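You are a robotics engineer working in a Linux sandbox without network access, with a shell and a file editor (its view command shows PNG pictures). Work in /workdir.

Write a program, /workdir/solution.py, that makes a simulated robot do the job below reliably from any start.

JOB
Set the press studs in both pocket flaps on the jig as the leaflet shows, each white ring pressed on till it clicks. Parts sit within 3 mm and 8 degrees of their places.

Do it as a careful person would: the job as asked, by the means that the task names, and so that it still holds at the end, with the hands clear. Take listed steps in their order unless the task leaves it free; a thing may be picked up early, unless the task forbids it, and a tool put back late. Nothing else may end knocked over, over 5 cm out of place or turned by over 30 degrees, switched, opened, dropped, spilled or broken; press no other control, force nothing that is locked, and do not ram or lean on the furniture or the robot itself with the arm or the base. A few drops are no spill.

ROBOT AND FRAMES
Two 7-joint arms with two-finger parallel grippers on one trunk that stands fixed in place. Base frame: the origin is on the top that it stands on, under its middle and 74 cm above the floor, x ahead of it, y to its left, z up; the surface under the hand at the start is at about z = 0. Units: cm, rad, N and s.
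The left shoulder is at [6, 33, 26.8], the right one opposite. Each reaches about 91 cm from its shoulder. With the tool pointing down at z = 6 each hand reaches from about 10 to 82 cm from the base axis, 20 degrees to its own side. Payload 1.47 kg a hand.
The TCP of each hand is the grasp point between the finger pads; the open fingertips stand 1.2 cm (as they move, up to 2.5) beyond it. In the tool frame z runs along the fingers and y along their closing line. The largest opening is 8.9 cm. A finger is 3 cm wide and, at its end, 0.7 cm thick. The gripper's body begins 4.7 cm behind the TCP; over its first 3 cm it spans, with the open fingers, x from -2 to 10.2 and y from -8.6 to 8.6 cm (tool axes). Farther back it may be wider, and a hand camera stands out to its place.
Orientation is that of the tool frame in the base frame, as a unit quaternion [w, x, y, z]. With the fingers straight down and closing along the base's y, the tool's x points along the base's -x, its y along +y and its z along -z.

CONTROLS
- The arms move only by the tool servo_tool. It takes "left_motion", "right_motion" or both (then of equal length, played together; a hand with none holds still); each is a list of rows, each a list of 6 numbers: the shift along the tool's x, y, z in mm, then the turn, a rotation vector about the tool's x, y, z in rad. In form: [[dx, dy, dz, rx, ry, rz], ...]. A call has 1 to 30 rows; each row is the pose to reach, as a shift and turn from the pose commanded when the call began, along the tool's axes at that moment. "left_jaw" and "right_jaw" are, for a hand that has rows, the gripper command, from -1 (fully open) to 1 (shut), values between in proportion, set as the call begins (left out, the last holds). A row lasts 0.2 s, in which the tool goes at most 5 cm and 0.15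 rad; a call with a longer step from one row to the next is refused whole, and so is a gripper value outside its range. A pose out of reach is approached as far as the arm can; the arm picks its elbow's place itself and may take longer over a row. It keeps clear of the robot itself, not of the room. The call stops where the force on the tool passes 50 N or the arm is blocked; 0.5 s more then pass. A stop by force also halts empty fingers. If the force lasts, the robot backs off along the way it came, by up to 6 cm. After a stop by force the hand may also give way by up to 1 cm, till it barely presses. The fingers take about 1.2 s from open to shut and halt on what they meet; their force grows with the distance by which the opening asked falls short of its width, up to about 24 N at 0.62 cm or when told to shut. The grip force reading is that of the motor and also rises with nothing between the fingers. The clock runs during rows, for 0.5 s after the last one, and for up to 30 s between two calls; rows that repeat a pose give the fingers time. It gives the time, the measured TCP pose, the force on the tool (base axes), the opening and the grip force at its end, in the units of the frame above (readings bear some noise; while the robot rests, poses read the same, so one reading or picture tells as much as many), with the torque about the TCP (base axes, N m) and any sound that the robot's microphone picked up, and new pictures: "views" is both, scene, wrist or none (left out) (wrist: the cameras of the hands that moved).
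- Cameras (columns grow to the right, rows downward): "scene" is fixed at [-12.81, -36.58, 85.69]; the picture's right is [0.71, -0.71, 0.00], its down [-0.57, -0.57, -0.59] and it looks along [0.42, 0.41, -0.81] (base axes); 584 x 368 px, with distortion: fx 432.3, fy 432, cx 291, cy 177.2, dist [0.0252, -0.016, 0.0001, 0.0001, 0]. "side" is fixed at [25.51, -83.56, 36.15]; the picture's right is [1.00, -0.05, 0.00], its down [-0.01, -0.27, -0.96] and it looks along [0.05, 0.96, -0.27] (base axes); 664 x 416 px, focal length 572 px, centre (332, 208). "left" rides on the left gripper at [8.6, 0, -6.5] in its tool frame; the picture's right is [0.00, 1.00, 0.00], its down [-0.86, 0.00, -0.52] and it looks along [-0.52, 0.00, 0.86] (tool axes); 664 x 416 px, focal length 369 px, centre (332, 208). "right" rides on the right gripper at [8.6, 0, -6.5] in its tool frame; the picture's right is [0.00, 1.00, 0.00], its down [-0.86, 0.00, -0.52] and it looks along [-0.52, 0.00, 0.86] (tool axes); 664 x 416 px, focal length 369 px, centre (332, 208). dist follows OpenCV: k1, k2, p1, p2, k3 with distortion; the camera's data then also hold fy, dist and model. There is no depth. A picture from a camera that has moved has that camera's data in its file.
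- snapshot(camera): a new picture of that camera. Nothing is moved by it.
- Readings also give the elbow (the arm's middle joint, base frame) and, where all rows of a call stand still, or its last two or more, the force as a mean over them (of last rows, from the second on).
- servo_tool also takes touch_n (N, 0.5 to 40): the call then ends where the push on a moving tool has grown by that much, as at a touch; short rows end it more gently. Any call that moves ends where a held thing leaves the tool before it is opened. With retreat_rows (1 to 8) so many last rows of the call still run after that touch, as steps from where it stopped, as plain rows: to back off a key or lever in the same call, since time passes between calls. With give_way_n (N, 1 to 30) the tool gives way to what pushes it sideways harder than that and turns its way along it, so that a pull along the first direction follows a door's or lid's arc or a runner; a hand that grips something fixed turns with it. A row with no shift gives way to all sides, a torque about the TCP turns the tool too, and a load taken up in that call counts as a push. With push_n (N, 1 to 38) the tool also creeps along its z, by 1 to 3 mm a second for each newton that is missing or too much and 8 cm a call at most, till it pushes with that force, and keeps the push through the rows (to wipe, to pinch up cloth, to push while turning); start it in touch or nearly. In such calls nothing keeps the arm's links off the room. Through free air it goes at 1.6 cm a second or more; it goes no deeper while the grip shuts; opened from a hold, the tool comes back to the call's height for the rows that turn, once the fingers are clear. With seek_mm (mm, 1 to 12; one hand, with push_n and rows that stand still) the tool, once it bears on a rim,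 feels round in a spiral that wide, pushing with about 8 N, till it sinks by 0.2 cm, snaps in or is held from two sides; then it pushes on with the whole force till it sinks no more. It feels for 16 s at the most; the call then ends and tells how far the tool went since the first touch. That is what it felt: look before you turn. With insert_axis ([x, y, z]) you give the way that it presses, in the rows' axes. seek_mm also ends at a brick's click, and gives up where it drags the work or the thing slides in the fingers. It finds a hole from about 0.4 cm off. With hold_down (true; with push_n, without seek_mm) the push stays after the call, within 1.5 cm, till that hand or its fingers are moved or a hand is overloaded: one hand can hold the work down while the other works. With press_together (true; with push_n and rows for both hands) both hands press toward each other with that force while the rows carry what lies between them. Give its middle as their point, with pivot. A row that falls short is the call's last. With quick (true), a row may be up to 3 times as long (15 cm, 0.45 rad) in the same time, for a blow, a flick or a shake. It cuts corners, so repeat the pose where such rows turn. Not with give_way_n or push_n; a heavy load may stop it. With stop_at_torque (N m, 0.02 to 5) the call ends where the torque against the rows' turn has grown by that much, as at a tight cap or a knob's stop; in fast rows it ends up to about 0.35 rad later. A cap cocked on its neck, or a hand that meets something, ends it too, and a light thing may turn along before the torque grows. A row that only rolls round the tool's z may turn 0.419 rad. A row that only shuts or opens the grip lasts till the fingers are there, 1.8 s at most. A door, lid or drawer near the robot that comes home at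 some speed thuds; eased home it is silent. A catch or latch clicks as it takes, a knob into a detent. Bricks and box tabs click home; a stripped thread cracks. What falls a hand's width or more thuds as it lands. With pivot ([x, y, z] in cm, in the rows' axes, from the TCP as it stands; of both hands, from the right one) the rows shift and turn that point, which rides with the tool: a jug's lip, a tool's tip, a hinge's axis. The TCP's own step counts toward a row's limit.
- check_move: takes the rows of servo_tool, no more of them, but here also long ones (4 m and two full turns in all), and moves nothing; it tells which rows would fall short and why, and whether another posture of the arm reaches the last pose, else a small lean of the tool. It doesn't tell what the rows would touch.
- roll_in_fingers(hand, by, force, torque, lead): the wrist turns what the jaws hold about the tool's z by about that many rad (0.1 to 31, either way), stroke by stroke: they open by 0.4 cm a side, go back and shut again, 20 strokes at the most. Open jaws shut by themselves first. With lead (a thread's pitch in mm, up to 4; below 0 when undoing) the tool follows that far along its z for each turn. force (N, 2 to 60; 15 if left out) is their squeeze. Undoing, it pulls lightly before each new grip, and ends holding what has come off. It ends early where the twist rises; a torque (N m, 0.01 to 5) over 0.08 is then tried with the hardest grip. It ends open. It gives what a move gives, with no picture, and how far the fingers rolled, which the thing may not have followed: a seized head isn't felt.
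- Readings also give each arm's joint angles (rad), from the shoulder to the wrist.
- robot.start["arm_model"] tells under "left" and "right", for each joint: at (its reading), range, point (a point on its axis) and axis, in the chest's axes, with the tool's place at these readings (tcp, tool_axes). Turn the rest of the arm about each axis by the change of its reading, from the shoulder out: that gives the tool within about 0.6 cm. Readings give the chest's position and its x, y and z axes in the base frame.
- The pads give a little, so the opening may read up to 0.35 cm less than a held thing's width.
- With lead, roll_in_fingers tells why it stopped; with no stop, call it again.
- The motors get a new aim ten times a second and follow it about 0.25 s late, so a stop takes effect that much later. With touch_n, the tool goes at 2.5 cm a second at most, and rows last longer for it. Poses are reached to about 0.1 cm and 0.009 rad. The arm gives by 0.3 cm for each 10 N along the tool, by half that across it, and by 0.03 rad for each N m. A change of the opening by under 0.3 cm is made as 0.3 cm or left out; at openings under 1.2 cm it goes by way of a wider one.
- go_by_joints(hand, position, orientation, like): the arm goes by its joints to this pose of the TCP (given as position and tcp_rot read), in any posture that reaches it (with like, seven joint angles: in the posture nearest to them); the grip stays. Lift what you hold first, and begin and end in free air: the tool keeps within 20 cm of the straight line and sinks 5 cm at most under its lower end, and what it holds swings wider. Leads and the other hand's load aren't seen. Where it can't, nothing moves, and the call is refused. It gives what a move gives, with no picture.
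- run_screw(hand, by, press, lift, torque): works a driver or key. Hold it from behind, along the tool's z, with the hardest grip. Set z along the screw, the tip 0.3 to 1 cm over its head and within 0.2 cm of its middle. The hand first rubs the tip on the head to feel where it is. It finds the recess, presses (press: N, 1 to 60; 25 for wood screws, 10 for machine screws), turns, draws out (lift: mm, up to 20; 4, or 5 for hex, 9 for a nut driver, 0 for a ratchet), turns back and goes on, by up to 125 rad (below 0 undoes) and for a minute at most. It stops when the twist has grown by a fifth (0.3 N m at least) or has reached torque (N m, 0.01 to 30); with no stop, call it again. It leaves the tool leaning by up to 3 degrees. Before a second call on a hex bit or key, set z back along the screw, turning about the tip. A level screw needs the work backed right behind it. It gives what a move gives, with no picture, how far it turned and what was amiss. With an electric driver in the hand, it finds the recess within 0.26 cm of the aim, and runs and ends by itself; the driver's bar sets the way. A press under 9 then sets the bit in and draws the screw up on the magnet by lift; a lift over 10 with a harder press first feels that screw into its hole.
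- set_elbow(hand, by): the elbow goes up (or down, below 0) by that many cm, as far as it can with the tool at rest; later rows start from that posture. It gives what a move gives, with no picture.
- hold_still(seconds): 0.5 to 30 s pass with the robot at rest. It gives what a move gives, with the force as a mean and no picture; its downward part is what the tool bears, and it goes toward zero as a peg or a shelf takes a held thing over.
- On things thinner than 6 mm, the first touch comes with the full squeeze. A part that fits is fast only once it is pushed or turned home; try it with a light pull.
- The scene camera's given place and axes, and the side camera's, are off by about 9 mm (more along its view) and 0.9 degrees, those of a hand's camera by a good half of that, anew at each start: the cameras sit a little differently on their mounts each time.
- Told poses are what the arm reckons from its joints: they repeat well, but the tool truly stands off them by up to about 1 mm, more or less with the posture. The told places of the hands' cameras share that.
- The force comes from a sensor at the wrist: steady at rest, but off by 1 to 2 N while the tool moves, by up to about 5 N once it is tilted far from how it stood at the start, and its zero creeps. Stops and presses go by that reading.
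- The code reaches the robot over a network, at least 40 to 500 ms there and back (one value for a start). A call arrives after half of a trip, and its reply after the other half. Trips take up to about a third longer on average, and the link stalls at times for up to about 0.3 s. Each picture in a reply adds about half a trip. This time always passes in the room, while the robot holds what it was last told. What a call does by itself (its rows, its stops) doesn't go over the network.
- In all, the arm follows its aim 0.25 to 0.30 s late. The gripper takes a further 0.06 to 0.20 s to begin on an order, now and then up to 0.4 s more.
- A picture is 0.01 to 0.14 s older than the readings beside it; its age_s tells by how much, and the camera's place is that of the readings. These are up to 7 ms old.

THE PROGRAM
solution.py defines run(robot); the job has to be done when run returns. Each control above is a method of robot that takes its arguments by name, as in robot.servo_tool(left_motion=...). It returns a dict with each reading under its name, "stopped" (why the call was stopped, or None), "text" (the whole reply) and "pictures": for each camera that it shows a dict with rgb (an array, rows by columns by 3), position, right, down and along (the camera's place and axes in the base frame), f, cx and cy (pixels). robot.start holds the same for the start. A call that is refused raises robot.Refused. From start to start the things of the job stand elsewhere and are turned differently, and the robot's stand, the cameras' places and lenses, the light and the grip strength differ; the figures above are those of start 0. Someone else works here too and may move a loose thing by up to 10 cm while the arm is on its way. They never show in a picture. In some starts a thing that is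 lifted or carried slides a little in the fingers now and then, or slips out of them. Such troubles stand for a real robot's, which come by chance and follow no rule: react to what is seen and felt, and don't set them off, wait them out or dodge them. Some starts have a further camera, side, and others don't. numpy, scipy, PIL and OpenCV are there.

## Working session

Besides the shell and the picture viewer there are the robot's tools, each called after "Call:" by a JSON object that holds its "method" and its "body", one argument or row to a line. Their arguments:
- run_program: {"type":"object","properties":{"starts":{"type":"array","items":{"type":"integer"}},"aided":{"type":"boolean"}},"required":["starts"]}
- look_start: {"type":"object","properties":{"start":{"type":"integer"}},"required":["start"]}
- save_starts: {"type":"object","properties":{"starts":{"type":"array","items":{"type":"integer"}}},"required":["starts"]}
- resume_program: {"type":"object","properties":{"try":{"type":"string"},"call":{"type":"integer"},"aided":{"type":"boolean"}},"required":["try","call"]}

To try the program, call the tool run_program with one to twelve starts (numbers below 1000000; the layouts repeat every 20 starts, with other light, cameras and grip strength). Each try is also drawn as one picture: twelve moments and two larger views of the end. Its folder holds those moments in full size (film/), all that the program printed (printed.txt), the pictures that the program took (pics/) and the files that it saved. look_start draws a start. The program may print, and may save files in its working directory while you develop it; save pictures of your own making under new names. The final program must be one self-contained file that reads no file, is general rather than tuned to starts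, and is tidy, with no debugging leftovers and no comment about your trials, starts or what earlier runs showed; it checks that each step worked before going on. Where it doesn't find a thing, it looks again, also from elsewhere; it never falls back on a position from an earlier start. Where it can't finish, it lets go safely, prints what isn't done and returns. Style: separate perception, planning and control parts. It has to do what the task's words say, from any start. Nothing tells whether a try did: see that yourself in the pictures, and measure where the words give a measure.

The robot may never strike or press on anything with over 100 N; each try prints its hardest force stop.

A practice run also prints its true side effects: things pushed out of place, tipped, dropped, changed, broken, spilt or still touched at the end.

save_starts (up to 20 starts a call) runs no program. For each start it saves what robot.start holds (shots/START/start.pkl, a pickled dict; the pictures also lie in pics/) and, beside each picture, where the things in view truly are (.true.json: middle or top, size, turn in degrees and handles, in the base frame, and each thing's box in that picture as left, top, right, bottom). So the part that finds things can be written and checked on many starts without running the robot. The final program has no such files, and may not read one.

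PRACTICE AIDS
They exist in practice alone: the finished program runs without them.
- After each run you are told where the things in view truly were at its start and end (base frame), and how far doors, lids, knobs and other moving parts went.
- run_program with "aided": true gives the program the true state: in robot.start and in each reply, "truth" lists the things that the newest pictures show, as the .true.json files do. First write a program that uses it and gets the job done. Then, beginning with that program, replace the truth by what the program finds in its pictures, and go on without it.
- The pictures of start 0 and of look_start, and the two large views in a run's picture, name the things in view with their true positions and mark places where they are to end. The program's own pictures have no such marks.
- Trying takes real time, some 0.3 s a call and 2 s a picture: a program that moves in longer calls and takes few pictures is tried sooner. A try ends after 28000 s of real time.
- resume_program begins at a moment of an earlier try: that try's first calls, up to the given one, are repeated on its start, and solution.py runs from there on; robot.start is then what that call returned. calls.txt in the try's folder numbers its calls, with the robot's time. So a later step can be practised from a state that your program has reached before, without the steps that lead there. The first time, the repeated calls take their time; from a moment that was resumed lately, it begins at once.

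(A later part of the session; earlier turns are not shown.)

```bash
cd /workdir; cat src/c_perception.py
```

```text
# ======================================================================================================
# Perception
# ======================================================================================================

MOUNT_SLACK = np.array([0.5, 0.5, 0.8, 0.01, 0.01, 0.01])
JIG_SLACK = (1, 1, 0, 0, 0, 0.1)
CLEAR_STEP = 0.03
EDGE_TOLERANCE = {'light': 1.0, 'red': 1.5, 'blue': 1.7}
FLAP_RED, CAP_CONTRAST = 0.75, 0.2
LEVEL_TILTS = {'cap': [0], 'ring': [0, np.pi]}
LEANING_TILTS = {'cap': np.radians([30, 80, 131]), 'ring': np.radians([30, 90, 150])}
MOST_TILT = {'cap': 2.6, 'ring': np.inf, 'flap': 0.9}


class View:
    """A hand camera's picture. Mount is that camera's correction, shared by all of its pictures."""

    def __init__(self, picture, mount, tool, opening):
        self.mount, self.tool = mount, tool
        axes = Rotation.from_matrix(np.transpose([picture['right'], picture['down'], picture['along']]))
        self.told = make_pose(picture['position'], axes.as_rotvec())
        self.focal, self.centre = picture['f'], np.array([picture['cx'], picture['cy']]) - 0.5
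        self.clear = self._beside_fingers(picture['rgb'].shape[:2], opening)
        self.channels = self._channels(picture['rgb'].astype(np.float32), self.clear > 0)

    @staticmethod
    def _channels(rgb, clear):
        """Redness with the flap's stitches closed, blueness up to that of a cap, lightness and whiteness."""
        red = np.log((rgb[..., 0] + 8) / (rgb[..., 1] + 8))
        red = cv2.morphologyEx(red, cv2.MORPH_CLOSE, cv2.getStructuringElement(cv2.MORPH_ELLIPSE, (7, 7)))
        red -= np.median(red[clear])
        balanced = rgb / np.median(rgb[clear & (red < FLAP_RED / 2)], axis=0)
        blue = np.minimum(np.log(balanced + 0.3) @ np.float32([-0.75, -0.75, 1.5]), 0.5)
        return {'red': red, 'blue': blue, 'light': balanced.mean(axis=2), 'white': balanced.min(axis=2)}

    def _beside_fingers(self, shape, opening):
        mask = np.ones(shape, np.uint8)
        tip = fingertip_reach(opening)
        for side in (-1, 1):
            inner = side * opening / 2
            for part in (box((-1.65, 1.65), (inner - side * 0.2, inner + side * 1.0), (-2, tip + 0.2)),
                         box((-1.8, 1.8), (inner, inner + side * 2.6), (-3, tip - 1.9))):
                cv2.fillConvexPoly(mask, cv2.convexHull(self.project(apply(self.tool, part)).astype(np.int32)), 0)
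        mask[:4], mask[-4:], mask[:, :4], mask[:, -4:] = 0, 0, 0, 0
        return mask

    def hiding(self, solids, margin=0):
        """The same view with these solids blanked out, and so many pixels around them."""
        view = copy.copy(self)
        view.clear = self.clear.copy()
        for solid in solids:
            hull = cv2.convexHull(np.round(self.project(solid)).astype(np.int32))
            cv2.fillConvexPoly(view.clear, hull, 0)
            cv2.polylines(view.clear, [hull], True, 0, 1 + 2 * margin)
        return view

    @property
    def camera(self):
        return stepped(self.told, self.mount)

    def project(self, points):
        camera = self.camera
        local = (points - camera[:3, 3]) @ camera[:3, :3]
        return self.centre + self.focal * local[..., :2] / np.maximum(local[..., 2:], 0.5)

    def at_height(self, pixels, z):
        """The points at that height which these pixels show."""
        camera = self.camera
        flat = (np.asarray(pixels, float) - self.centre) / self.focal
        rays = np.concatenate([flat, np.ones_like(flat[..., :1])], axis=-1) @ camera[:3, :3].T
        return camera[:3, 3] + rays * (z - camera[2, 3]) / np.minimum(rays[..., 2:], -0.05)

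    def sample(self, image, pixels):
        return map_coordinates(image, [pixels[..., 1], pixels[..., 0]], order=1, mode='nearest')

    def shows(self, pixels):
        return self.sample(self.clear.astype(np.float32), pixels) > 0.99


class TopView:
    """A view redrawn as seen from straight above, true to scale (points per cm) at one height."""

    def __init__(self, view, z, scale):
        self.view, self.scale = view, scale
        rows, columns = view.clear.shape
        corners = view.at_height([(0, 0), (columns, 0), (0, rows), (columns, rows)], z)[:, :2]
        span = 1.3 * (view.camera[2, 3] - z)
        low = np.maximum(corners.min(axis=0), view.camera[:2, 3] - span)
        high = np.minimum(corners.max(axis=0), view.camera[:2, 3] + span)
        xs, ys = np.meshgrid(np.arange(low[0], high[0], 1 / scale), np.arange(low[1], high[1], 1 / scale))
        self.points = np.stack([xs, ys, np.full_like(xs, z)], axis=-1)
        self.pixels = view.project(self.points)
        self.blur = max(0.5 * view.focal / (view.camera[2, 3] - z) / scale, 0.3)
        self.shown = view.shows(self.pixels)
        self.light = np.where(self.shown, self.image('light'), np.float32(1))

    def image(self, channel):
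        return self.view.sample(cv2.GaussianBlur(self.view.channels[channel], (0, 0), self.blur), self.pixels)

    def most_on(self, image, loop):
        """For each point, the image's highest value on a closed line that is given relative to it."""
        corners = np.round(loop[:, :2] * self.scale).astype(np.int32)
        half = np.abs(corners).max()
        return cv2.dilate(image, cv2.polylines(np.zeros((2 * half + 1,) * 2, np.uint8), [corners + half], True, 1))

    def peaks(self, score, least):
        return (score == cv2.dilate(score, np.ones((15, 15), np.uint8))) & (score > least) & self.shown

    def draw(self, solids, half):
        """A template that is 1 on these solids, which lie about the origin, and 0 elsewhere."""
        template = np.zeros((2 * half + 1, 2 * half + 1), np.float32)
        for solid in solids:
            corners = np.round(16 * (solid[:, :2] * self.scale + half)).astype(np.int32)
            cv2.fillConvexPoly(template, cv2.convexHull(corners), 1, shift=4)
        return template

    def match(self, template):
        """How well a template, centred on each point, correlates with the lightness."""
        half = len(template) // 2
        padded = cv2.copyMakeBorder(self.light, half, half, half, half, cv2.BORDER_CONSTANT, value=1)
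        softened = cv2.GaussianBlur(template.astype(np.float32), (0, 0), 0.9)
        return cv2.matchTemplate(padded, softened, cv2.TM_CCOEFF_NORMED)


def spot_jig(view):
    """The empty jig's rough pose from the dark pattern of its rests, or None."""
    top = TopView(view, 3.6, 4)
    best_score, best_pose = 0.5, None
    for yaw in np.radians(np.arange(-45, 46, 3)):
        rests = [apply(level_pose((0, 0, 0), yaw), np.vstack(rest_solids(*die))) for die in DIES]
        _, score, _, (column, row) = cv2.minMaxLoc(top.match(1 - top.draw(rests, 36)))
        if score > best_score:
            best_score, best_pose = score, level_pose(top.points[row, column] * [1, 1, 0], yaw)
    if best_pose is None:
        return None
    rests = view.project(apply(best_pose, [rest_solids(*die)[0].mean(axis=0) for die in DIES]))
    return best_pose if view.shows(rests).all() and view.sample(view.channels['light'], rests).max() < 0.85 else None


def distinct(bodies):
    """Of bodies at the same place, the first."""
    return [body for k, body in enumerate(bodies) if nearest(bodies[:k], body.position, 1.4) is None]


def spot_caps(view, z):
    """Blue patches of a cap's size. The lower level catches a cap that glare has made pale."""
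    blue, caps = cv2.GaussianBlur(view.channels['blue'], (0, 0), 1), []
    for level, least_area in ((0.27, 0.6), (0.17, 1.5)):
        mask = cv2.morphologyEx((blue > level) * view.clear, cv2.MORPH_CLOSE, np.ones((5, 5), np.uint8))
        for contour in cv2.findContours(mask, cv2.RETR_EXTERNAL, cv2.CHAIN_APPROX_NONE)[0]:
            rim = view.at_height(contour[:, 0], z)[:, :2].astype(np.float32)
            moments = cv2.moments(rim)
            if least_area < moments['m00'] < 5.5 and np.ptp(rim, axis=0).max() < 3.6:
                middle = (moments['m10'] / moments['m00'], moments['m01'] / moments['m00'], z)
                caps.append(Body('cap', level_pose(middle)))
    return distinct(caps)


def lying_rings(top):
    """Rings by the bands of their grooved face, or by the hole in their plain face."""
    radius = np.hypot(*np.mgrid[-14:15, -14:15]) / top.scale
    grooved = np.select([radius < 0.27, radius < 0.42, radius < 0.69, radius < 0.96], [0.1, 0.9, 0.65, 1.0], 0.45)
    face, tint = circle(0.6, 0), np.maximum(top.image('red'), top.image('blue'))
    holed = (-top.most_on(-top.light, face) > np.maximum(1.25 * top.light, 0.7)) & (top.most_on(tint, face) < 0.2)
    points = [*top.points[top.peaks(top.match(grooved), 0.55)],
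              *top.points[top.peaks(top.match(radius[6:-6, 6:-6] > 0.32) * holed, 0.68)]]
    return [Body('ring', level_pose(point - [0, 0, RING_HALF])) for point in points]


def standing_rings(top):
    """Rings on their edge, by a bar that is whiter than all around it."""
    white = cv2.GaussianBlur(np.where(top.shown, top.image('white'), np.float32(9)), (0, 0), 0.7)
    corners, yaws = np.array([(1, 1, 0), (1, -1, 0), (-1, -1, 0), (-1, 1, 0)]), np.radians(np.arange(0, 180, 15))
    ratios = []
    for yaw in yaws:
        bar, around = (apply(level_pose((0, 0, 0), yaw), corners * size) for size in ((0.12, 0.55, 0), (0.72, 1.3, 0)))
        ratios.append(-top.most_on(-white, bar) / np.maximum(top.most_on(white, around), 0.8))
    peaks = top.peaks(np.max(ratios, axis=0), 1.07)
    return [Body('ring', level_pose(point - [0, 0, RING_RADIUS], yaw) @ make_pose(turn=(0, np.pi / 2, 0)))
            for point, yaw in zip(top.points[peaks], yaws[np.argmax(ratios, axis=0)[peaks]])]


def spot_rings(view, z):
    top = TopView(view, z + RING_HALF, 12)
    return distinct(lying_rings(top) + standing_rings(top))


def spot_flaps(view, z):
    """Lays a flap's shape over what is red, one flap after the other; support is the share of it that is red."""
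    top = TopView(view, z, 3)
    votes = np.where(top.image('red') > FLAP_RED, 1, -1).astype(np.float32) * top.shown
    flaps = []
    for _ in DIE_ROWS:
        choices = []
        for yaw in np.radians(np.arange(0, 360, 6)):
            shape = top.draw(Body('flap', level_pose((0, 0, 0), yaw)).solids, 23)
            tally = cv2.filter2D(votes, -1, shape / shape.sum(), borderType=cv2.BORDER_CONSTANT)
            _, share, _, (column, row) = cv2.minMaxLoc(tally)
            choices.append(Body('flap', level_pose(top.points[row, column], yaw), support=share))
        flap = max(choices, key=lambda choice: choice.support)
        if flap.support > 0.25:
            flaps.append(flap)
            local = apply(np.linalg.inv(flap.pose), top.points)
            votes[(np.abs(local[..., :2]) < [FLAP_HALF_WIDTH + 0.7, FLAP_HALF_LENGTH + 1]).all(axis=2)] = 0
    return flaps


SPOTTERS = {'cap': spot_caps, 'flap': spot_flaps, 'ring': spot_rings}


def nearest(bodies, place, within):
    bodies = [body for body in bodies if distance(body.position, place) < within]
    return min(bodies, key=lambda body: distance(body.position, place), default=None)


def inside(pixels, hull, margin):
    """Which pixels lie within a convex hull, as OpenCV orders it, grown by a margin."""
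    edges = np.roll(hull, -1, axis=0) - hull
    normals = edges[:, ::-1] * [1, -1] / np.maximum(np.linalg.norm(edges, axis=1, keepdims=True), 1e-9)
    return (np.einsum('pek,ek->pe', pixels[:, None] - hull, normals) < margin).all(axis=1)


def hull_of(pixels):
    return cv2.convexHull(pixels.astype(np.float32), returnPoints=False)[:, 0]


def outline_points(view, pose, outline, covers):
    """Evenly spread points on the visible part of an outline: in the body's frame, as pixels, and their normals."""
    corners = [view.project(apply(pose, solid)) for solid in outline.solids]
    loops = [hull_of(pixels) for pixels in corners]
    hulls = [pixels[loop] for pixels, loop in zip(corners, loops)]
    parts = []
    for solid, loop, hull in zip(outline.solids, loops, hulls):
        edges = np.roll(hull, -1, axis=0) - hull
        lengths = np.maximum(np.linalg.norm(edges, axis=1), 1e-9)
        ends = np.cumsum(lengths)
        along = np.arange(1, ends[-1], max(2.5, ends[-1] / 150))
        k = np.searchsorted(ends, along)
        share = 1 - (ends[k] - along) / lengths[k]
        points = solid[loop[k]] + share[:, None] * (solid[np.roll(loop, -1)[k]] - solid[loop[k]])
        pixels = view.project(apply(pose, points))
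        normals = edges[k, ::-1] * [1, -1] / lengths[k, None]
        keep = view.shows(pixels) & ((lengths[k] < 12) | (np.minimum(share, 1 - share) * lengths[k] > 3))
        for other in [h for h in hulls if h is not hull] + covers:
            keep &= ~inside(pixels + normals, other, 1.0)
        parts.append((points[keep], pixels[keep], normals[keep]))
    return [np.concatenate(column) for column in zip(*parts)]


def find_steps(view, outline, pixels, normals, reach):
    """Along each normal, the offset and the strength of the clearest step within reach pixels."""
    offsets = np.arange(-reach - 1, reach + 1.01, 0.25)
    sideways = normals[:, None, None, ::-1] * [1, -1] * np.array([-1, 0, 1])[:, None]
    grid = pixels[:, None, None] + normals[:, None, None] * offsets[:, None, None] + sideways
    profiles = view.sample(view.channels[outline.channel], grid).mean(axis=2)
    slopes = 4 * gaussian_filter1d(profiles, 2.5, axis=1, order=1, mode='nearest')
    slopes = slopes * outline.polarity if outline.polarity else np.abs(slopes)
    slopes *= view.shows(grid[:, :, 1])
    peak = np.argmax((slopes * (1 - 0.4 * (offsets / (reach + 1)) ** 2))[:, 4:-4], axis=1) + 4
    before, top, after = (slopes[np.arange(len(peak)), peak + shift] for shift in (-1, 0, 1))
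    fine = np.clip(0.5 * (before - after) / np.minimum(before - 2 * top + after, -1e-9), -1, 1)
    return offsets[peak] + 0.25 * fine, top


def match_edges(view, body, covers, reach):
    """Pairs the body's outline with steps in the picture: points, where they are seen, normals, strengths."""
    hulls = [pixels[hull_of(pixels)] for pixels in map(view.project, covers)]
    sight = np.linalg.solve(body.pose, view.camera)[:3, 3]
    outlines = [outline for outline in SHAPES[body.kind]
                if not outline.face or outline.face * sight[2] > 0.35 * np.linalg.norm(sight)]
    parts = []
    for outline in [outline for outline in outlines if outline.polarity or reach <= 7] or outlines:
        points, pixels, normals = outline_points(view, body.pose, outline, hulls)
        if body.kind == 'jig':
            bare = view.sample(view.channels['red'], pixels) < FLAP_RED / 2
            points, pixels, normals = points[bare], pixels[bare], normals[bare]
        offsets, strengths = find_steps(view, outline, pixels, normals, reach)
        parts.append((points, pixels + offsets[:, None] * normals, normals, strengths))
    return [np.concatenate(column) for column in zip(*parts)]


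def fit(bodies, views, reaches, mount=None):
    """Moves the bodies, and the mount if given, till their outlines lie on the edges in the views.

    Bodies come from the lowest to the highest: each may be hidden by the later ones.
    """
    guesses = [body.pose for body in bodies]
    slack = np.concatenate([body.slack for body in bodies] + [MOUNT_SLACK * (mount is not None)])
    free = np.flatnonzero(slack)
    state = np.zeros(len(slack))
    if mount is not None:
        state[-6:] = mount

    def misses(state, matches):
        for k, (body, guess) in enumerate(zip(bodies, guesses)):
            body.pose = stepped(guess, state[6 * k:6 * k + 6])
        if mount is not None:
            mount[:] = state[-6:]
        return [((view.project(apply(body.pose, points)) - seen) * normals).sum(axis=1)
                for view, body, points, seen, normals, _ in matches]

    for reach in reaches:
        matches = []
        for k, body in enumerate(bodies):
            above = [solid for other in bodies[k + 1:] for solid in other.solids]
            matches += [(view, body, *match_edges(view, body, above, reach)) for view in views]
        trust = np.clip(np.concatenate([match[-1] for match in matches]) / CLEAR_STEP - 0.5, 0, 1)
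        for _ in range(3):
            miss = np.concatenate(misses(state, matches))
            nudges = 1e-3 * np.diag(slack)[free]
            slopes = np.array([np.concatenate(misses(state + nudge, matches)) - miss for nudge in nudges]) * 1e3
            weights = 0.25 * trust / (1 + (miss / max(0.6, reach / 3)) ** 2)
            pull = (slopes * weights) @ miss + state[free] / slack[free]
            state[free] -= slack[free] * np.linalg.solve((slopes * weights) @ slopes.T + np.eye(len(free)), pull)
        final = misses(state, matches)
    for body in bodies:
        tolerance = EDGE_TOLERANCE[SHAPES[body.kind][0].channel]
        hits = np.concatenate([(np.abs(miss) < tolerance) & (match[-1] > CLEAR_STEP)
                               for miss, match in zip(final, matches) if match[1] is body])
        body.support, body.evidence = hits.sum() / max(len(hits), 12), 2 * hits.sum() - len(hits)


def contrast(body, view):
    """How much higher the body's colour channel is within its outline than just around it."""
    within = view.clear - view.hiding(body.solids).clear
    around = view.hiding(body.solids, 1).clear - view.hiding(body.solids, 4).clear
    channel = view.channels[SHAPES[body.kind][0].channel]
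    return np.median(channel[within > 0]) - np.median(channel[around > 0]) if within.any() and around.any() else 0.0


def crossing(rays):
    """The point nearest to rays that are given as an origin and one more point."""
    matrix, total = np.zeros((3, 3)), np.zeros(3)
    for origin, point in rays:
        direction = (point - origin) / np.linalg.norm(point - origin)
        across = np.eye(3) - np.outer(direction, direction)
        matrix, total = matrix + across, total + across @ origin
    return np.linalg.solve(matrix, total)


def measure(spots, views):
    """The pose of a loose thing that was spotted in each of the views; None if no pose explains them.

    Of poses that fit alike, a level one is preferred.
    """
    kind = spots[0].kind
    if kind == 'flap':
        view, spot = max(zip(views, spots), key=lambda pair: pair[1].support)
        bodies = [Body(kind, level_pose(view.at_height(view.project(spot.position), z), yaw_of(spot.pose) + turn),
                       (1, 1, 1, 0.2, 0.2, 0.2)) for z in (1.5, 3, 4.5) for turn in (0, np.pi)]
        reaches = (30, 20, 12, 7, 4, 2)
    else:
        middle = crossing([(view.camera[:3, 3], spot.position) for view, spot in zip(views, spots)])
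        bodies = [Body(kind, make_pose(middle, (0, tilt, 0)), (0.5, 0.5, 0.5, 0, 0, 0)) for tilt in LEVEL_TILTS[kind]]
        bodies += [Body(kind, level_pose(middle, yaw) @ make_pose(turn=(0, tilt, 0)), (0.5, 0.5, 0.5, 0.3, 0.3, 0))
                   for tilt in LEANING_TILTS[kind] for yaw in np.arange(8) * np.pi / 4]
        reaches = (7, 7, 4, 3, 2)
    for body in bodies:
        fit([body], views, reaches)
    likely = [body for body in bodies if body.support > 0.6 and tilt_of(body.pose) < MOST_TILT[kind]]
    return max(likely, key=lambda body: body.evidence * (1 if body.slack[3] else 1.15), default=None)


def refind(kind, pose, views, slack, reach=6):
    """The thing as it is seen at about that pose."""
    body = Body(kind, pose, slack)
    fit([body], views, (reach, (reach + 2) // 2, 3, 2))
    return body
```

```bash
cd /workdir; cat src/d_planning.py
```

```text
# ======================================================================================================
# Planning
# ======================================================================================================

SIDES = {'right': -1, 'left': 1}
EASY_ROLL, MOST_ROLL = 2.2, 2.75
CARRY_HEIGHT = 9.0
SURVEY_HEIGHT, SURVEY_LEAN = 26.0, 0.54
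NEAREST_REACH, FARTHEST_REACH, WRIST_BEHIND_TCP = 19.8, 70.8, 24.7
UPRIGHT = np.radians(12)
WIDE_OPENING = 8.0
ALL_YAWS = np.radians(np.arange(-180, 180, 10))
RELEASE_LEANS = np.radians(np.arange(-26, 58))

# Where the camera looks straight down from (x, y, tool yaw): over the bench, and in the jig's frame.
BENCH_STATIONS = [(37, -5, 0), (37, -20, 0), (32, 8, -1.0), (45, -5, -2.6), (27, -12, 0), (27, 10, -1.6)]
JIG_STATIONS = [(10, 0, 0), (-7, 0, 0), (0, 20, -1.6), (12, 0, -2.6), (5, -20, 0), (-8, 15, -2.4), (-6, -14, -1.6),
                (15, 18, -1.6), (15, -18, -1.6), (0.5, 0, -1.6)]
# Views of the jig (turn from its front, offset of the TCP beyond it, height).
CALIBRATION_VIEWS = [(2.6, 0, 15), (2.6, 5, 10), (1.3, 3, 11), (0, 5, 10), (0, 0, 16)]
INSPECTION_VIEWS = [(0, 1.5, 15), (1.3, 1.5, 15)]


def shoulder(side):
    return np.array([6.0, 33.0 * SIDES[side]])


def bearing(side, position):
    x, y = np.asarray(position)[:2] - shoulder(side)
    return np.arctan2(y, x)


def wrist_roll(side, position, yaw):
    """About the last joint's angle. It ends at pi, where the camera points at the arm's own shoulder."""
    return wrap(SIDES[side] * (yaw - bearing(side, position)) - np.pi)


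def yaw_for_roll(side, position, roll):
    return bearing(side, position) + SIDES[side] * (roll + np.pi)


def easy_yaw(side, position, yaw):
    roll = wrist_roll(side, position, yaw)
    return yaw if abs(roll) < EASY_ROLL else yaw_for_roll(side, position, -EASY_ROLL)


def upright_joints(side, tool):
    return [float(-SIDES[side] * bearing(side, wrist_of(tool))), 0, 0, 2.2, 0, 0.9, float(tool_roll(side, tool))]


def wrist_of(tool):
    return apply(tool, (0, 0, -WRIST_BEHIND_TCP))


def overreach(side, wrist):
    """By how much the wrist would be too near its shoulder or too far from it."""
    span = distance(wrist, shoulder(side))
    return max(NEAREST_REACH - span, span - FARTHEST_REACH, 0)


def sides_for(place):
    """The arms that may reach a place, in the order in which to try them."""
    return sorted((side for side in SIDES if overreach(side, place) < 10), key=lambda side: overreach(side, place))


def tool_roll(side, tool):
    return wrist_roll(side, wrist_of(tool), yaw_of(tool))


def arc_path(side, start, goal, last_joint):
    """The wrist's way round the shoulder that keeps the last joint in its range, as a function on 0..1."""
    def polar(tool):
        wrist = wrist_of(tool)
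        return np.array([distance(wrist, shoulder(side)), bearing(side, wrist), tool[2, 3], tool_roll(side, tool),
                         lean_of(tool), bank_of(tool)])

    first = polar(start)
    first[3] = last_joint + wrap(first[3] - last_joint)
    change = polar(goal) - first

    def path(share):
        radius, angle, z, roll, lean, bank = first + share * change
        wrist = shoulder(side) + radius * np.array([np.cos(angle), np.sin(angle)])
        tool = tool_pose((0, 0, z), yaw_for_roll(side, wrist, roll), lean, bank)
        return shifted(tool, (*(wrist - wrist_of(tool)[:2]), 0))

    return path


def view_pose(side, place, yaw, beyond, height, lean=0.0):
    """The tool at that height and so far beyond the place, as seen from its camera."""
    position = np.r_[place[:2], height]
    for _ in range(3):
        yaw = easy_yaw(side, position, yaw)
        position = np.array([place[0] + beyond * np.cos(yaw), place[1] + beyond * np.sin(yaw), height])
    return tool_pose(position, yaw, lean)


def survey_pose(side, place, yaw):
    """The camera looking straight down at the place, turned as near to that yaw as leaves the arm unfolded."""
    tools = [view_pose(side, place, -SIDES[side] * yaw + turn, 4.0, SURVEY_HEIGHT, SURVEY_LEAN)
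             for turn in (0, 0.8, -0.8, 1.6, -1.6, 2.4, -2.4)]
    return max(tools, key=lambda tool: min(distance(wrist_of(tool), shoulder(side)), 30))


def park_pose(side):
    return tool_pose((38, 27 * SIDES[side], 50), SIDES[side])


def gripper_points(*openings):
    """Points on the fingers at each opening, and on the hand, its camera and the wrist, in the tool's frame."""
    parts = [box(np.linspace(1, 10.2, 4), np.linspace(0, 8.6, 4), (-4.7, -7.7)),
             box((-2,), np.linspace(0, 8.6, 12), (-4.7, -6.2, -7.7)), box((11.5,), (0, 3), (-6.5, -10))]
    for opening in openings:
        tip, inner = fingertip_reach(opening), opening / 2
        end = box(np.linspace(-1.5, 1.5, 11), (inner, inner + 0.35, inner + 0.7), (tip,))
        edges = box((-1.5, 1.5), (inner, inner + 0.7), tip - np.arange(0.3, 3.4, 0.3))
        rib = box((-0.8, -0.3, 0.3, 0.8), (inner + 1.05, inner + 1.4), (tip - 0.68, tip - 2))
        parts += [end, edges, rib, box((-1.5, 0, 1.5), (inner + 1.6,), (tip - 4.2,))]
    half = np.vstack(parts)
    return np.vstack([half, half * [1, -1, 1]] + [circle(5.5, z, corners=12) for z in (-9, -15, -21, -27)])


class Site:
    """What stands on the bench, as upright blocks with rounded corners."""

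    # In the jig's frame: x, y, half length, half width, radius around that, top.
    FIXED = ([(5, 0, 16, 30, 0, BOARD_TOP), (0, 0, 7.9, 7.6, 0.8, PLATE_TOP)]
             + [(x, y, 0, 0, 1.3, DIE_TOP) for x, y in DIES]
             + [(x + 3.55, np.sign(y) * 4.69, 0.77, 1.69, 0, 3.58) for x, y in DIES]
             + [(x + 4.55, np.sign(y) * 4.69, 0.23, 1.69, 0, 4.15) for x, y in DIES]
             + [(x, y, 0, 0, 0.8, 1.7) for x in (-5.5, 0.5) for y in (15.5, 21.5)]
             + [(x, y, 0, 0, 0.6, 1.5) for x in (-5.5, 0.5) for y in (-15.5, -21.5)]
             + [(x + 0.6, y + end, 2.3, 0.6, 0.25, 2.3) for x, y in FLAP_RAILS for end in (-4.7, 4.7)])
    # In the base frame: the trunk's foot, its bracket and its pole, which leans back, and the arms' columns.
    ROBOT = ([(0, 0, 0, 0, 5, 8), (0, 0, 7.2, 3, 0, 11.3), (-1, 0, 0, 0, 3.2, 20), (-12, 0, 9, 0, 3, 90)]
             + [(*shoulder(side), 0, 0, radius, top) for side in SIDES for radius, top in ((7, 30), (9.5, 2.5))])
    # The leaflet leans back from behind the board.
    LEAFLET_FOOT, LEAFLET_SLOPE, LEAFLET_HALF_WIDTH = 22.3, 0.73, 27
    # In a flap's frame: x, y, yaw, half length, half width.
    FLAP = ([(0, 0, 0, FLAP_HALF_WIDTH, 3.81), (1.385, 0, 0, 1.55, FLAP_HALF_LENGTH)]
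            + [(-0.825, side * 4.575, side * 0.81, 2.0, 1.0) for side in (1, -1)])

    def __init__(self, jig, things=()):
        self.jig = jig
        blocks = [(*apply(jig, (x, y, 0))[:2], yaw_of(jig), *size) for x, y, *size in self.FIXED]
        blocks += [(x, y, 0, *size) for x, y, *size in self.ROBOT]
        for thing in things:
            for solid in thing.solids:
                middle, top = solid.mean(axis=0), solid[:, 2].max()
                if thing.kind == 'flap':
                    blocks += [(*apply(thing.pose, (x, y, 0))[:2], yaw_of(thing.pose) + yaw, *size, 0.05, top)
                               for x, y, yaw, *size in self.FLAP]
                else:
                    blocks.append((*middle[:2], 0, 0, 0, distance(solid.T, middle).max() + 0.12, top))
        self.blocks = np.array(blocks, float).T

    def _beside(self, points):
        """How far each point is from each block, seen from above."""
        x, y, yaw, half_length, half_width, radius, _ = self.blocks
        dx, dy = points[:, :1] - x, points[:, 1:2] - y
        along = np.abs(dx * np.cos(yaw) + dy * np.sin(yaw)) - half_length
        across = np.abs(dy * np.cos(yaw) - dx * np.sin(yaw)) - half_width
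        return np.hypot(np.maximum(along, 0), np.maximum(across, 0)) - radius

    def _before_leaflet(self, points):
        x, y, z = apply(np.linalg.inv(self.jig), points).T
        return np.maximum(0.8 * (self.LEAFLET_FOOT + self.LEAFLET_SLOPE * z - x), np.abs(y) - self.LEAFLET_HALF_WIDTH)

    def height(self, points):
        return np.where(self._beside(np.atleast_2d(points)) <= 0, self.blocks[6], 0).max(axis=1)

    def room(self, points):
        """How far each point is from what stands higher than it."""
        return np.where(self.blocks[6] > points[:, 2:], self._beside(points), np.inf).min(axis=1)

    def clearance(self, points):
        gaps = np.maximum(self._beside(points), points[:, 2:] - self.blocks[6])
        return min(gaps.min(), points[:, 2].min(), self._before_leaflet(points).min())

    def may_hold(self, place):
        """Whether a loose thing can lie there: not where the leaflet's drawings or the robot are."""
        ground = np.array([[place[0], place[1], 0.0]])
        tall = self.blocks[6] > 7
        return self._before_leaflet(ground)[0] > -1.5 and self._beside(ground)[0, tall].min() > 2.5

    def free_places(self, radius=3.0):
        """Flat, empty places on and before the board."""
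        grid = apply(self.jig, box(np.arange(-17, 18, 1.5), np.arange(-26, 27, 1.5), (0,)))
        patch = np.vstack([circle(radius * share, 0, corners=16) for share in (0.3, 0.65, 1)])
        heights = self.height((grid[:, None] + patch).reshape(-1, 3)).reshape(len(grid), -1)
        grid[:, 2] = heights.max(axis=1)
        return grid[(np.ptp(heights, axis=1) == 0) & (grid[:, 2] <= BOARD_TOP)]


class Grasp:
    """The tool's pose, the opening to come with, the one to ask for, and the width of what is then held.

    A snatch only gets a stud out of a tight place: it may turn in the fingers, to any width.
    """

    def __init__(self, tool, opening, squeeze, width, cost, snatch=False):
        self.tool, self.opening, self.squeeze, self.width, self.cost = tool, opening, squeeze, width, cost
        self.snatch = snatch

    def holds(self, opening):
        return opening > 0.12 if self.snatch else -0.17 < opening - self.width < 0.3


def pinch(point, yaw, lean, ahead, depth, width, bank=0.0):
    """The tool pose that has the point between its pads, so far toward the camera and so far in from the tips."""
    return tool_pose(point, yaw, lean, bank) @ make_pose((-ahead, 0, depth - fingertip_reach(width)))


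# Ways to pinch a stud: the tool's lean in degrees, ahead, depth, the room between the fingers and it, and a cost.
# A prong is taken off centre, so that the camera still sees the head. Leaning pinches reach nearer and farther,
# and let the hand turn a fallen stud further round.
PRONG_PINCHES = [(0, 0.9, 0.32, 1.1, 0), (0, 1.05, 0.3, 0.8, 2), (0, 0.3, 0.3, 0.8, 4), (0, 0.8, 0.1, 0.7, 6),
                 (20, -1.15, 0.2, 1.1, 9), (-17, 1.15, 0.2, 1.1, 10)]
WALL_PINCHES = [(0, 0, 0.17, 1.1, 0), (0, 0.7, 0.1, 0.6, 3), (0, 0, 0, 0.6, 4), (0, 1.1, 0, 0.6, 6),
                (0, -1.1, 0, 0.6, 6), (20, -1.1, 0.1, 1.1, 11), (-17, 1.1, 0.1, 1.1, 12)]
TURN_OVER_PINCHES = [(56, -1.33, 0.17, 1.1, -15)]
LEANING_PINCHES = [(0, ahead, depth, room, abs(ahead))
                   for ahead in (0, 0.6, -0.6, 1, -1) for depth, room in ((0.35, 0.85), (0.22, 0.65))]
LYING_PINCHES = [(lean, ahead, depth, room, cost - 8)
                 for lean, ahead, cost in ((-15, -0.1, 0), (-15, 0.4, 1), (-12, -0.5, 1), (-15, 1.0, 3), (-8, -1.0, 4))
                 for depth, room in ((0.35, 0.85), (0.22, 0.65))]
# Ways to put a fingertip on a stud: the opening, and where in the tool's y that fingertip is.
FINGERTIPS = [(0, 0)] + [(WIDE_OPENING, side * (WIDE_OPENING + 0.7) / 2) for side in (1, -1)]


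def is_level(thing):
    return abs(thing.pose[2, 2]) > np.cos(UPRIGHT)


def stud_grasps(stud):
    """Pinches on a cap or ring. A tilted one is taken by its level diameter, about which the hand can right it."""
    tilt, point = tilt_of(stud.pose), stud.position
    width = 2 * (CAP_RADIUS if stud.kind == 'cap' else RING_RADIUS)
    facing = np.arctan2(stud.pose[1, 2], stud.pose[0, 2])
    if tilt < UPRIGHT and stud.kind == 'cap':
        point, width = apply(stud.pose, (0, 0, 0.6)), 2 * PRONG_RADIUS
        ways = [(yaw, 0, PRONG_PINCHES) for yaw in ALL_YAWS]
    elif is_level(stud):
        ways = [(yaw, 0, WALL_PINCHES + TURN_OVER_PINCHES * int(tilt > UPRIGHT)) for yaw in ALL_YAWS]
    else:
        lying = int(tilt > np.radians(55))
        ends = (0, 12 * lying, LEANING_PINCHES), (np.pi, 0, LEANING_PINCHES + LYING_PINCHES * lying)
        ways = [(facing + turn + skew, extra + 8 * abs(skew), pinches)
                for skew in (0, 0.15, -0.15, 0.3, -0.3) for turn, extra, pinches in ends]
    return [Grasp(pinch(point, yaw, np.radians(lean), ahead, depth, width), width + room, 0, width, cost + extra)
            for yaw, extra, pinches in ways for lean, ahead, depth, room, cost in pinches]


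def snatches(stud):
    """Pinches on whatever part of a stud stands highest; deep ones, and those across its thin side, come first."""
    points, grasps = np.vstack(stud.solids), []
    for yaw, depth in product(ALL_YAWS, (0.9, 0.6, 0.4, 0.25)):
        frame = level_pose((0, 0, points[:, 2].max() - depth), yaw)
        part = apply(np.linalg.inv(frame), points[points[:, 2] > frame[2, 3]])
        middle, width = apply(frame, (part.min(axis=0) + part.max(axis=0)) * [0.5, 0.5, 0]), np.ptp(part[:, 1])
        grasps += [Grasp(pinch(middle, yaw, 0, ahead, 0, width), max(width + 0.7, 1.3), 0, width,
                         30 - 15 * depth + 4 * width + 2 * abs(ahead), snatch=True) for ahead in (0, 0.9, -0.9)]
    return grasps


def flap_grasps(flap):
    """Light pinches across the flap's width, square to its face."""
    width = 2 * FLAP_HALF_WIDTH
    tools = [flap.pose @ tool_pose((0, 0, 0), yaw) for yaw in (-np.pi / 2, np.pi / 2)]
    return [Grasp(pinch(flap.position, yaw_of(tool), lean_of(tool), ahead, depth, width, bank_of(tool)),
                  width + room, width - 0.23, width, cost + 2 * abs(ahead))
            for depth, room, cost in ((0.55, 1.3, 0), (0.55, 0.7, 1), (0.3, 0.7, 3), (0.15, 0.7, 10), (0, 0.7, 20))
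            for ahead in range(-4, 5) for tool in tools]


def is_ready(held):
    """Whether a thing sits in the fingers so that it can go into its slot."""
    return tilt_of(held.pose) > np.pi - UPRIGHT and abs(held.position[0]) < 1.25


def effort(side, tool, now):
    """Grows with the wrist's way to this pose and near the arm's limits; infinite beyond the wrist's end stop."""
    roll = tool_roll(side, tool)
    if abs(roll) > MOST_ROLL:
        return np.inf
    way = abs(roll - tool_roll(side, now))
    beyond = overreach(side, wrist_of(tool))
    return way + 4 * max(abs(roll) - EASY_ROLL, 0) + 3 * abs(roll * lean_of(tool)) + 20 * min(beyond, 1) + beyond


def crowding(gap):
    return 20 * max(0.35 - gap, 0) if gap > 0.03 else np.inf


def ranked(costs, choices):
    """The cheapest choices, then an ever thinner selection of the others."""
    order = [k for k in np.argsort(costs, kind='stable') if np.isfinite(costs[k])]
    return [choices[k] for rank, k in enumerate(order) if rank % (1 + rank // 8) == 0][:30]


def plan_grasps(site, side, now, thing):
    """The ways to take the thing that touch nothing else, the best first."""
    grasps = flap_grasps(thing) if thing.kind == 'flap' else stud_grasps(thing) + snatches(thing)
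    costs = []
    for grasp in grasps:
        points = gripper_points(grasp.opening, (grasp.opening + grasp.width) / 2, grasp.width)
        costs.append(grasp.cost + crowding(site.clearance(apply(grasp.tool, points))) + effort(side, grasp.tool, now))
    return ranked(costs, grasps)


def plan_tracks(site, stud, heading):
    """The best ways for a stud to slide to where it has room: shifts for a step aside and a run, and a cost."""
    tracks = []
    for aside in np.arange(-1.2, 1.3, 0.15):
        shifts = apply(level_pose((0, 0, 0), heading), box(np.arange(0, 10, 0.5), (aside,), (0,)))
        room = site.room(stud.position + shifts)
        falls = site.height(stud.position + shifts + shifts[1] - shifts[0]) < stud.position[2] - 1.1
        costs = (3 * np.cumsum(np.maximum(RING_RADIUS - room, 0)) + 30 * np.maximum(1.7 - room, 0) + 15 * falls
                 + 0.3 * np.linalg.norm(shifts, axis=1) + abs(aside))
        end = 2 + np.argmin(costs[2:])
        tracks.append((shifts[[0, end]], costs[end]))
    return sorted(tracks, key=lambda track: track[1])[:2]


def plan_drags(site, side, now, stud):
    """Ways to slide a stud free under a fingertip: the opening and the tool's poses, the first on the stud's top."""
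    points, yaws = np.vstack(stud.solids), yaw_of(site.jig) + np.arange(8) * np.pi / 4
    top = points[points[:, 2] > points[:, 2].max() - 0.15].mean(axis=0)
    tracks = [track for heading in yaws for track in plan_tracks(site, stud, heading)]
    drags, costs = [], []
    for (opening, tip), yaw, ahead, aside in product(FINGERTIPS, yaws[::2], (0, 1.2), (0, 0.35, -0.35, 0.7, -0.7)):
        tool = pinch(top, yaw, 0, ahead, 0, opening) @ make_pose((0, aside - tip, 0))
        hand = apply(tool, gripper_points(opening))
        if site.clearance(hand) > 0:
            for track, cost in tracks:
                gap = site.clearance(np.vstack([hand + shift for shift in (0, *np.linspace(*track, 7))]))
                drags.append((opening, [tool] + [shifted(tool, shift) for shift in track]))
                costs.append(cost + crowding(gap) + effort(side, tool, now) + 2 * ahead + 4 * abs(aside))
    return ranked(costs, drags)


def plan_looks(site, side, now, place, height, opening, taken):
    """Poses over the place whose cameras stand well apart from the views taken, the nearest first."""
    tools = [tool_pose(place, yaw, lean) @ make_pose((0, 0, -height)) for lean in (0, 0.35, -0.25) for yaw in ALL_YAWS]
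    points = gripper_points(opening)
    return ranked([effort(side, tool, now) + 20 * abs(lean_of(tool))
                   if site.clearance(apply(tool, points)) > 1 and all(
                       abs(wrap(yaw_of(tool) - yaw_of(view.tool))) > 0.75 for view in taken) else np.inf
                   for tool in tools], tools)


def tool_for(pose, grip):
    """The tool pose that brings a thing, held at grip in the tool's frame, to that pose."""
    return pose @ np.linalg.inv(grip)


def plan_set_downs(site, side, now, held, opening):
    """Tool poses that leave a held stud as upright as the hand can turn it, at best with room all round."""
    uprightness = np.sin(RELEASE_LEANS) * held.pose[0, 2] - np.cos(RELEASE_LEANS) * held.pose[2, 2]
    lean = RELEASE_LEANS[np.argmax(uprightness - 0.07 * np.abs(RELEASE_LEANS))] if uprightness.max() > -0.3 else 0.0
    points = np.vstack([gripper_points(opening), *held.solids])
    tools, costs = [], []
    places = [place for place in site.free_places() if 24 < distance(place, shoulder(side)) < 64]
    detours = [0.1 * distance(place, now[:3, 3]) + 6 * (site.clearance(place + circle(13.5, 6)) < 0.1)
               for place in places]
    for place, detour in [(places[k], detours[k]) for k in np.argsort(detours)[:60:2]]:
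        for yaw in ALL_YAWS[::2]:
            tool = tool_pose(place, yaw, lean) @ make_pose(-held.position)
            tool[2, 3] += place[2] + 0.12 - apply(tool, points)[:, 2].min()
            hand = apply(tool, points)
            if site.clearance(hand) > 0.1 and site.clearance(hand[points[:, 2] < -4]) > 1.2:
                tools.append(tool)
                costs.append(detour + effort(side, tool, now))
    return ranked(costs, tools)
```

```bash
cd /workdir; cat src/e_control.py
```

```text
# ======================================================================================================
# Control
# ======================================================================================================

class Setback(Exception):
    """A step did not work out; the job looks at how things stand and tries again."""


class OutOfReach(Setback):
    """This arm cannot get there; the other one may."""


class Arm:
    """One arm with its gripper and camera."""

    ROW_TURN = 0.13
    LEG_ROWS = 17
    GIVE = 0.038  # how far the commanded pose runs ahead of the tool for each newton

    def __init__(self, robot, side):
        self.robot, self.side = robot, side
        self.reply = robot.start
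        self.aim = self.pose
        self.mount = np.zeros(6)
        self.calibrated = False

    def read(self, name):
        return self.reply[f'{self.side}_{name}']

    @property
    def pose(self):
        w, x, y, z = self.read('tcp_rot')
        return make_pose(self.read('position'), Rotation.from_quat([x, y, z, w]).as_rotvec())

    @property
    def opening(self):
        return self.read('opening')

    @property
    def twisted(self):
        return abs(self.read('joint angles')[2]) > 0.6

    def _rows(self, poses):
        rows, last_turn = [], np.zeros(3)
        for pose in poses:
            shift, turn = np.split(pose_step(self.aim, pose), 2)
            if turn @ last_turn < -1:
                turn = turn * (1 - 2 * np.pi / np.linalg.norm(turn))
            rows.append([*(10 * shift).tolist(), *turn.tolist()])
            last_turn = turn
        return rows

    def _servo(self, poses, opening=None, **options):
        """Plays poses as rows. Rows count from the commanded pose, which is tracked against the readings."""
        options[f'{self.side}_motion'] = self._rows(poses)
        if opening is not None:
            options[f'{self.side}_jaw'] = float(np.clip(1 - 2 * opening / FULL_OPENING, -1, 1))
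        try:
            self.reply = self.robot.servo_tool(**options)
        except self.robot.Refused as refusal:
            raise Setback(refusal) from refusal
        miss = pose_step(poses[-1], self.pose)
        shift, turn = np.linalg.norm(miss[:3]), np.linalg.norm(miss[3:])
        lost = self.reply['stopped'] or shift > 0.2 or turn > 0.02
        self.aim = self.pose if lost else stepped(poses[-1], 0.4 * miss)
        return not self.reply['stopped'] and shift < 0.8 and turn < 0.06

    def _path(self, goal):
        return arc_path(self.side, self.aim, goal, self.read('joint angles')[6])

    def move(self, goal, opening=None, row_step=4.0):
        """Moves through free air, starting and ending gently."""
        path = self._path(goal)
        steps = np.array([pose_step(path(share), path(share + 0.1)) for share in np.arange(0, 0.95, 0.1)])
        length, turn = (10 * np.linalg.norm(part, axis=1).max() for part in (steps[:, :3], steps[:, 3:]))
        if length < 0.15 and turn < 0.02 and (opening is None or abs(opening - self.opening) < 0.3):
            return
        rows = max(length / row_step, turn / self.ROW_TURN, 0.5)
        legs = int(np.ceil(rows / self.LEG_ROWS))
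        for leg in range(legs):
            t = np.linspace(0, 1, int(np.ceil(1.5 * rows / legs)) + 2)[1:]
            poses = [path((leg + s) / legs) for s in t * t * (3 - 2 * t)]
            if not self._servo(poses + poses[-1:], opening):
                raise Setback(self.reply['stopped'] or 'a pose was out of reach')

    def move_by_joints(self, goal):
        """Moves in the upright posture, with the elbow in the plane of shoulder and hand."""
        x, y, z, w = Rotation.from_matrix(goal[:3, :3]).as_quat().tolist()
        try:
            self.reply = self.robot.go_by_joints(hand=self.side, position=goal[:3, 3].tolist(),
                                                 orientation=[w, x, y, z], like=upright_joints(self.side, goal))
        except self.robot.Refused:
            self.move(goal)
        else:
            self.aim = self.pose

    def reaches(self, *goals):
        """Whether the arm can go to the first goal and from there straight to the others."""
        path = self._path(goals[0])
        rows = self._rows([path(s) for s in np.linspace(0.1, 1, 10)] + list(goals[1:]))
        try:
            return 'every row is in reach' in self.robot.check_move(**{f'{self.side}_motion': rows})['text']
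        except self.robot.Refused:
            return False

    def feel(self, goal, force, row_step=0.1):
        """Goes straight toward goal and stops at a touch; tells whether there was one."""
        step = pose_step(self.aim, goal)
        count = int(np.clip(np.ceil(np.linalg.norm(step[:3]) / row_step), 1, 29))
        poses = [stepped(self.aim, step * (k + 1) / count) for k in range(count)]
        self._servo(poses + poses[-1:], touch_n=force)
        return bool(self.reply['stopped'])

    def press(self, *forces):
        """Pushes down with one force after the other till something clicks, and eases off; tells whether it did."""
        for force in forces:
            self._servo([self.aim] * 3, push_n=force)
            clicked = 'snap' in str(self.reply.get('heard'))
            if clicked:
                break
        self.aim = shifted(self.pose, (0, 0, -self.GIVE * self.read('contact_force')[2]))
        self._servo([self.pose] * 3)
        return clicked

    def set_fingers(self, opening):
        self._servo([self.aim], opening)

    def rise(self, height):
        """Goes straight up to that height, if below it."""
        if self.aim[2, 3] < height - 0.1:
            self.move(at_least(self.aim, height), row_step=1.5)

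    def look(self):
        picture = self.robot.snapshot(camera=self.side)['pictures'][self.side]
        return View(picture, self.mount, self.pose, self.opening)
```

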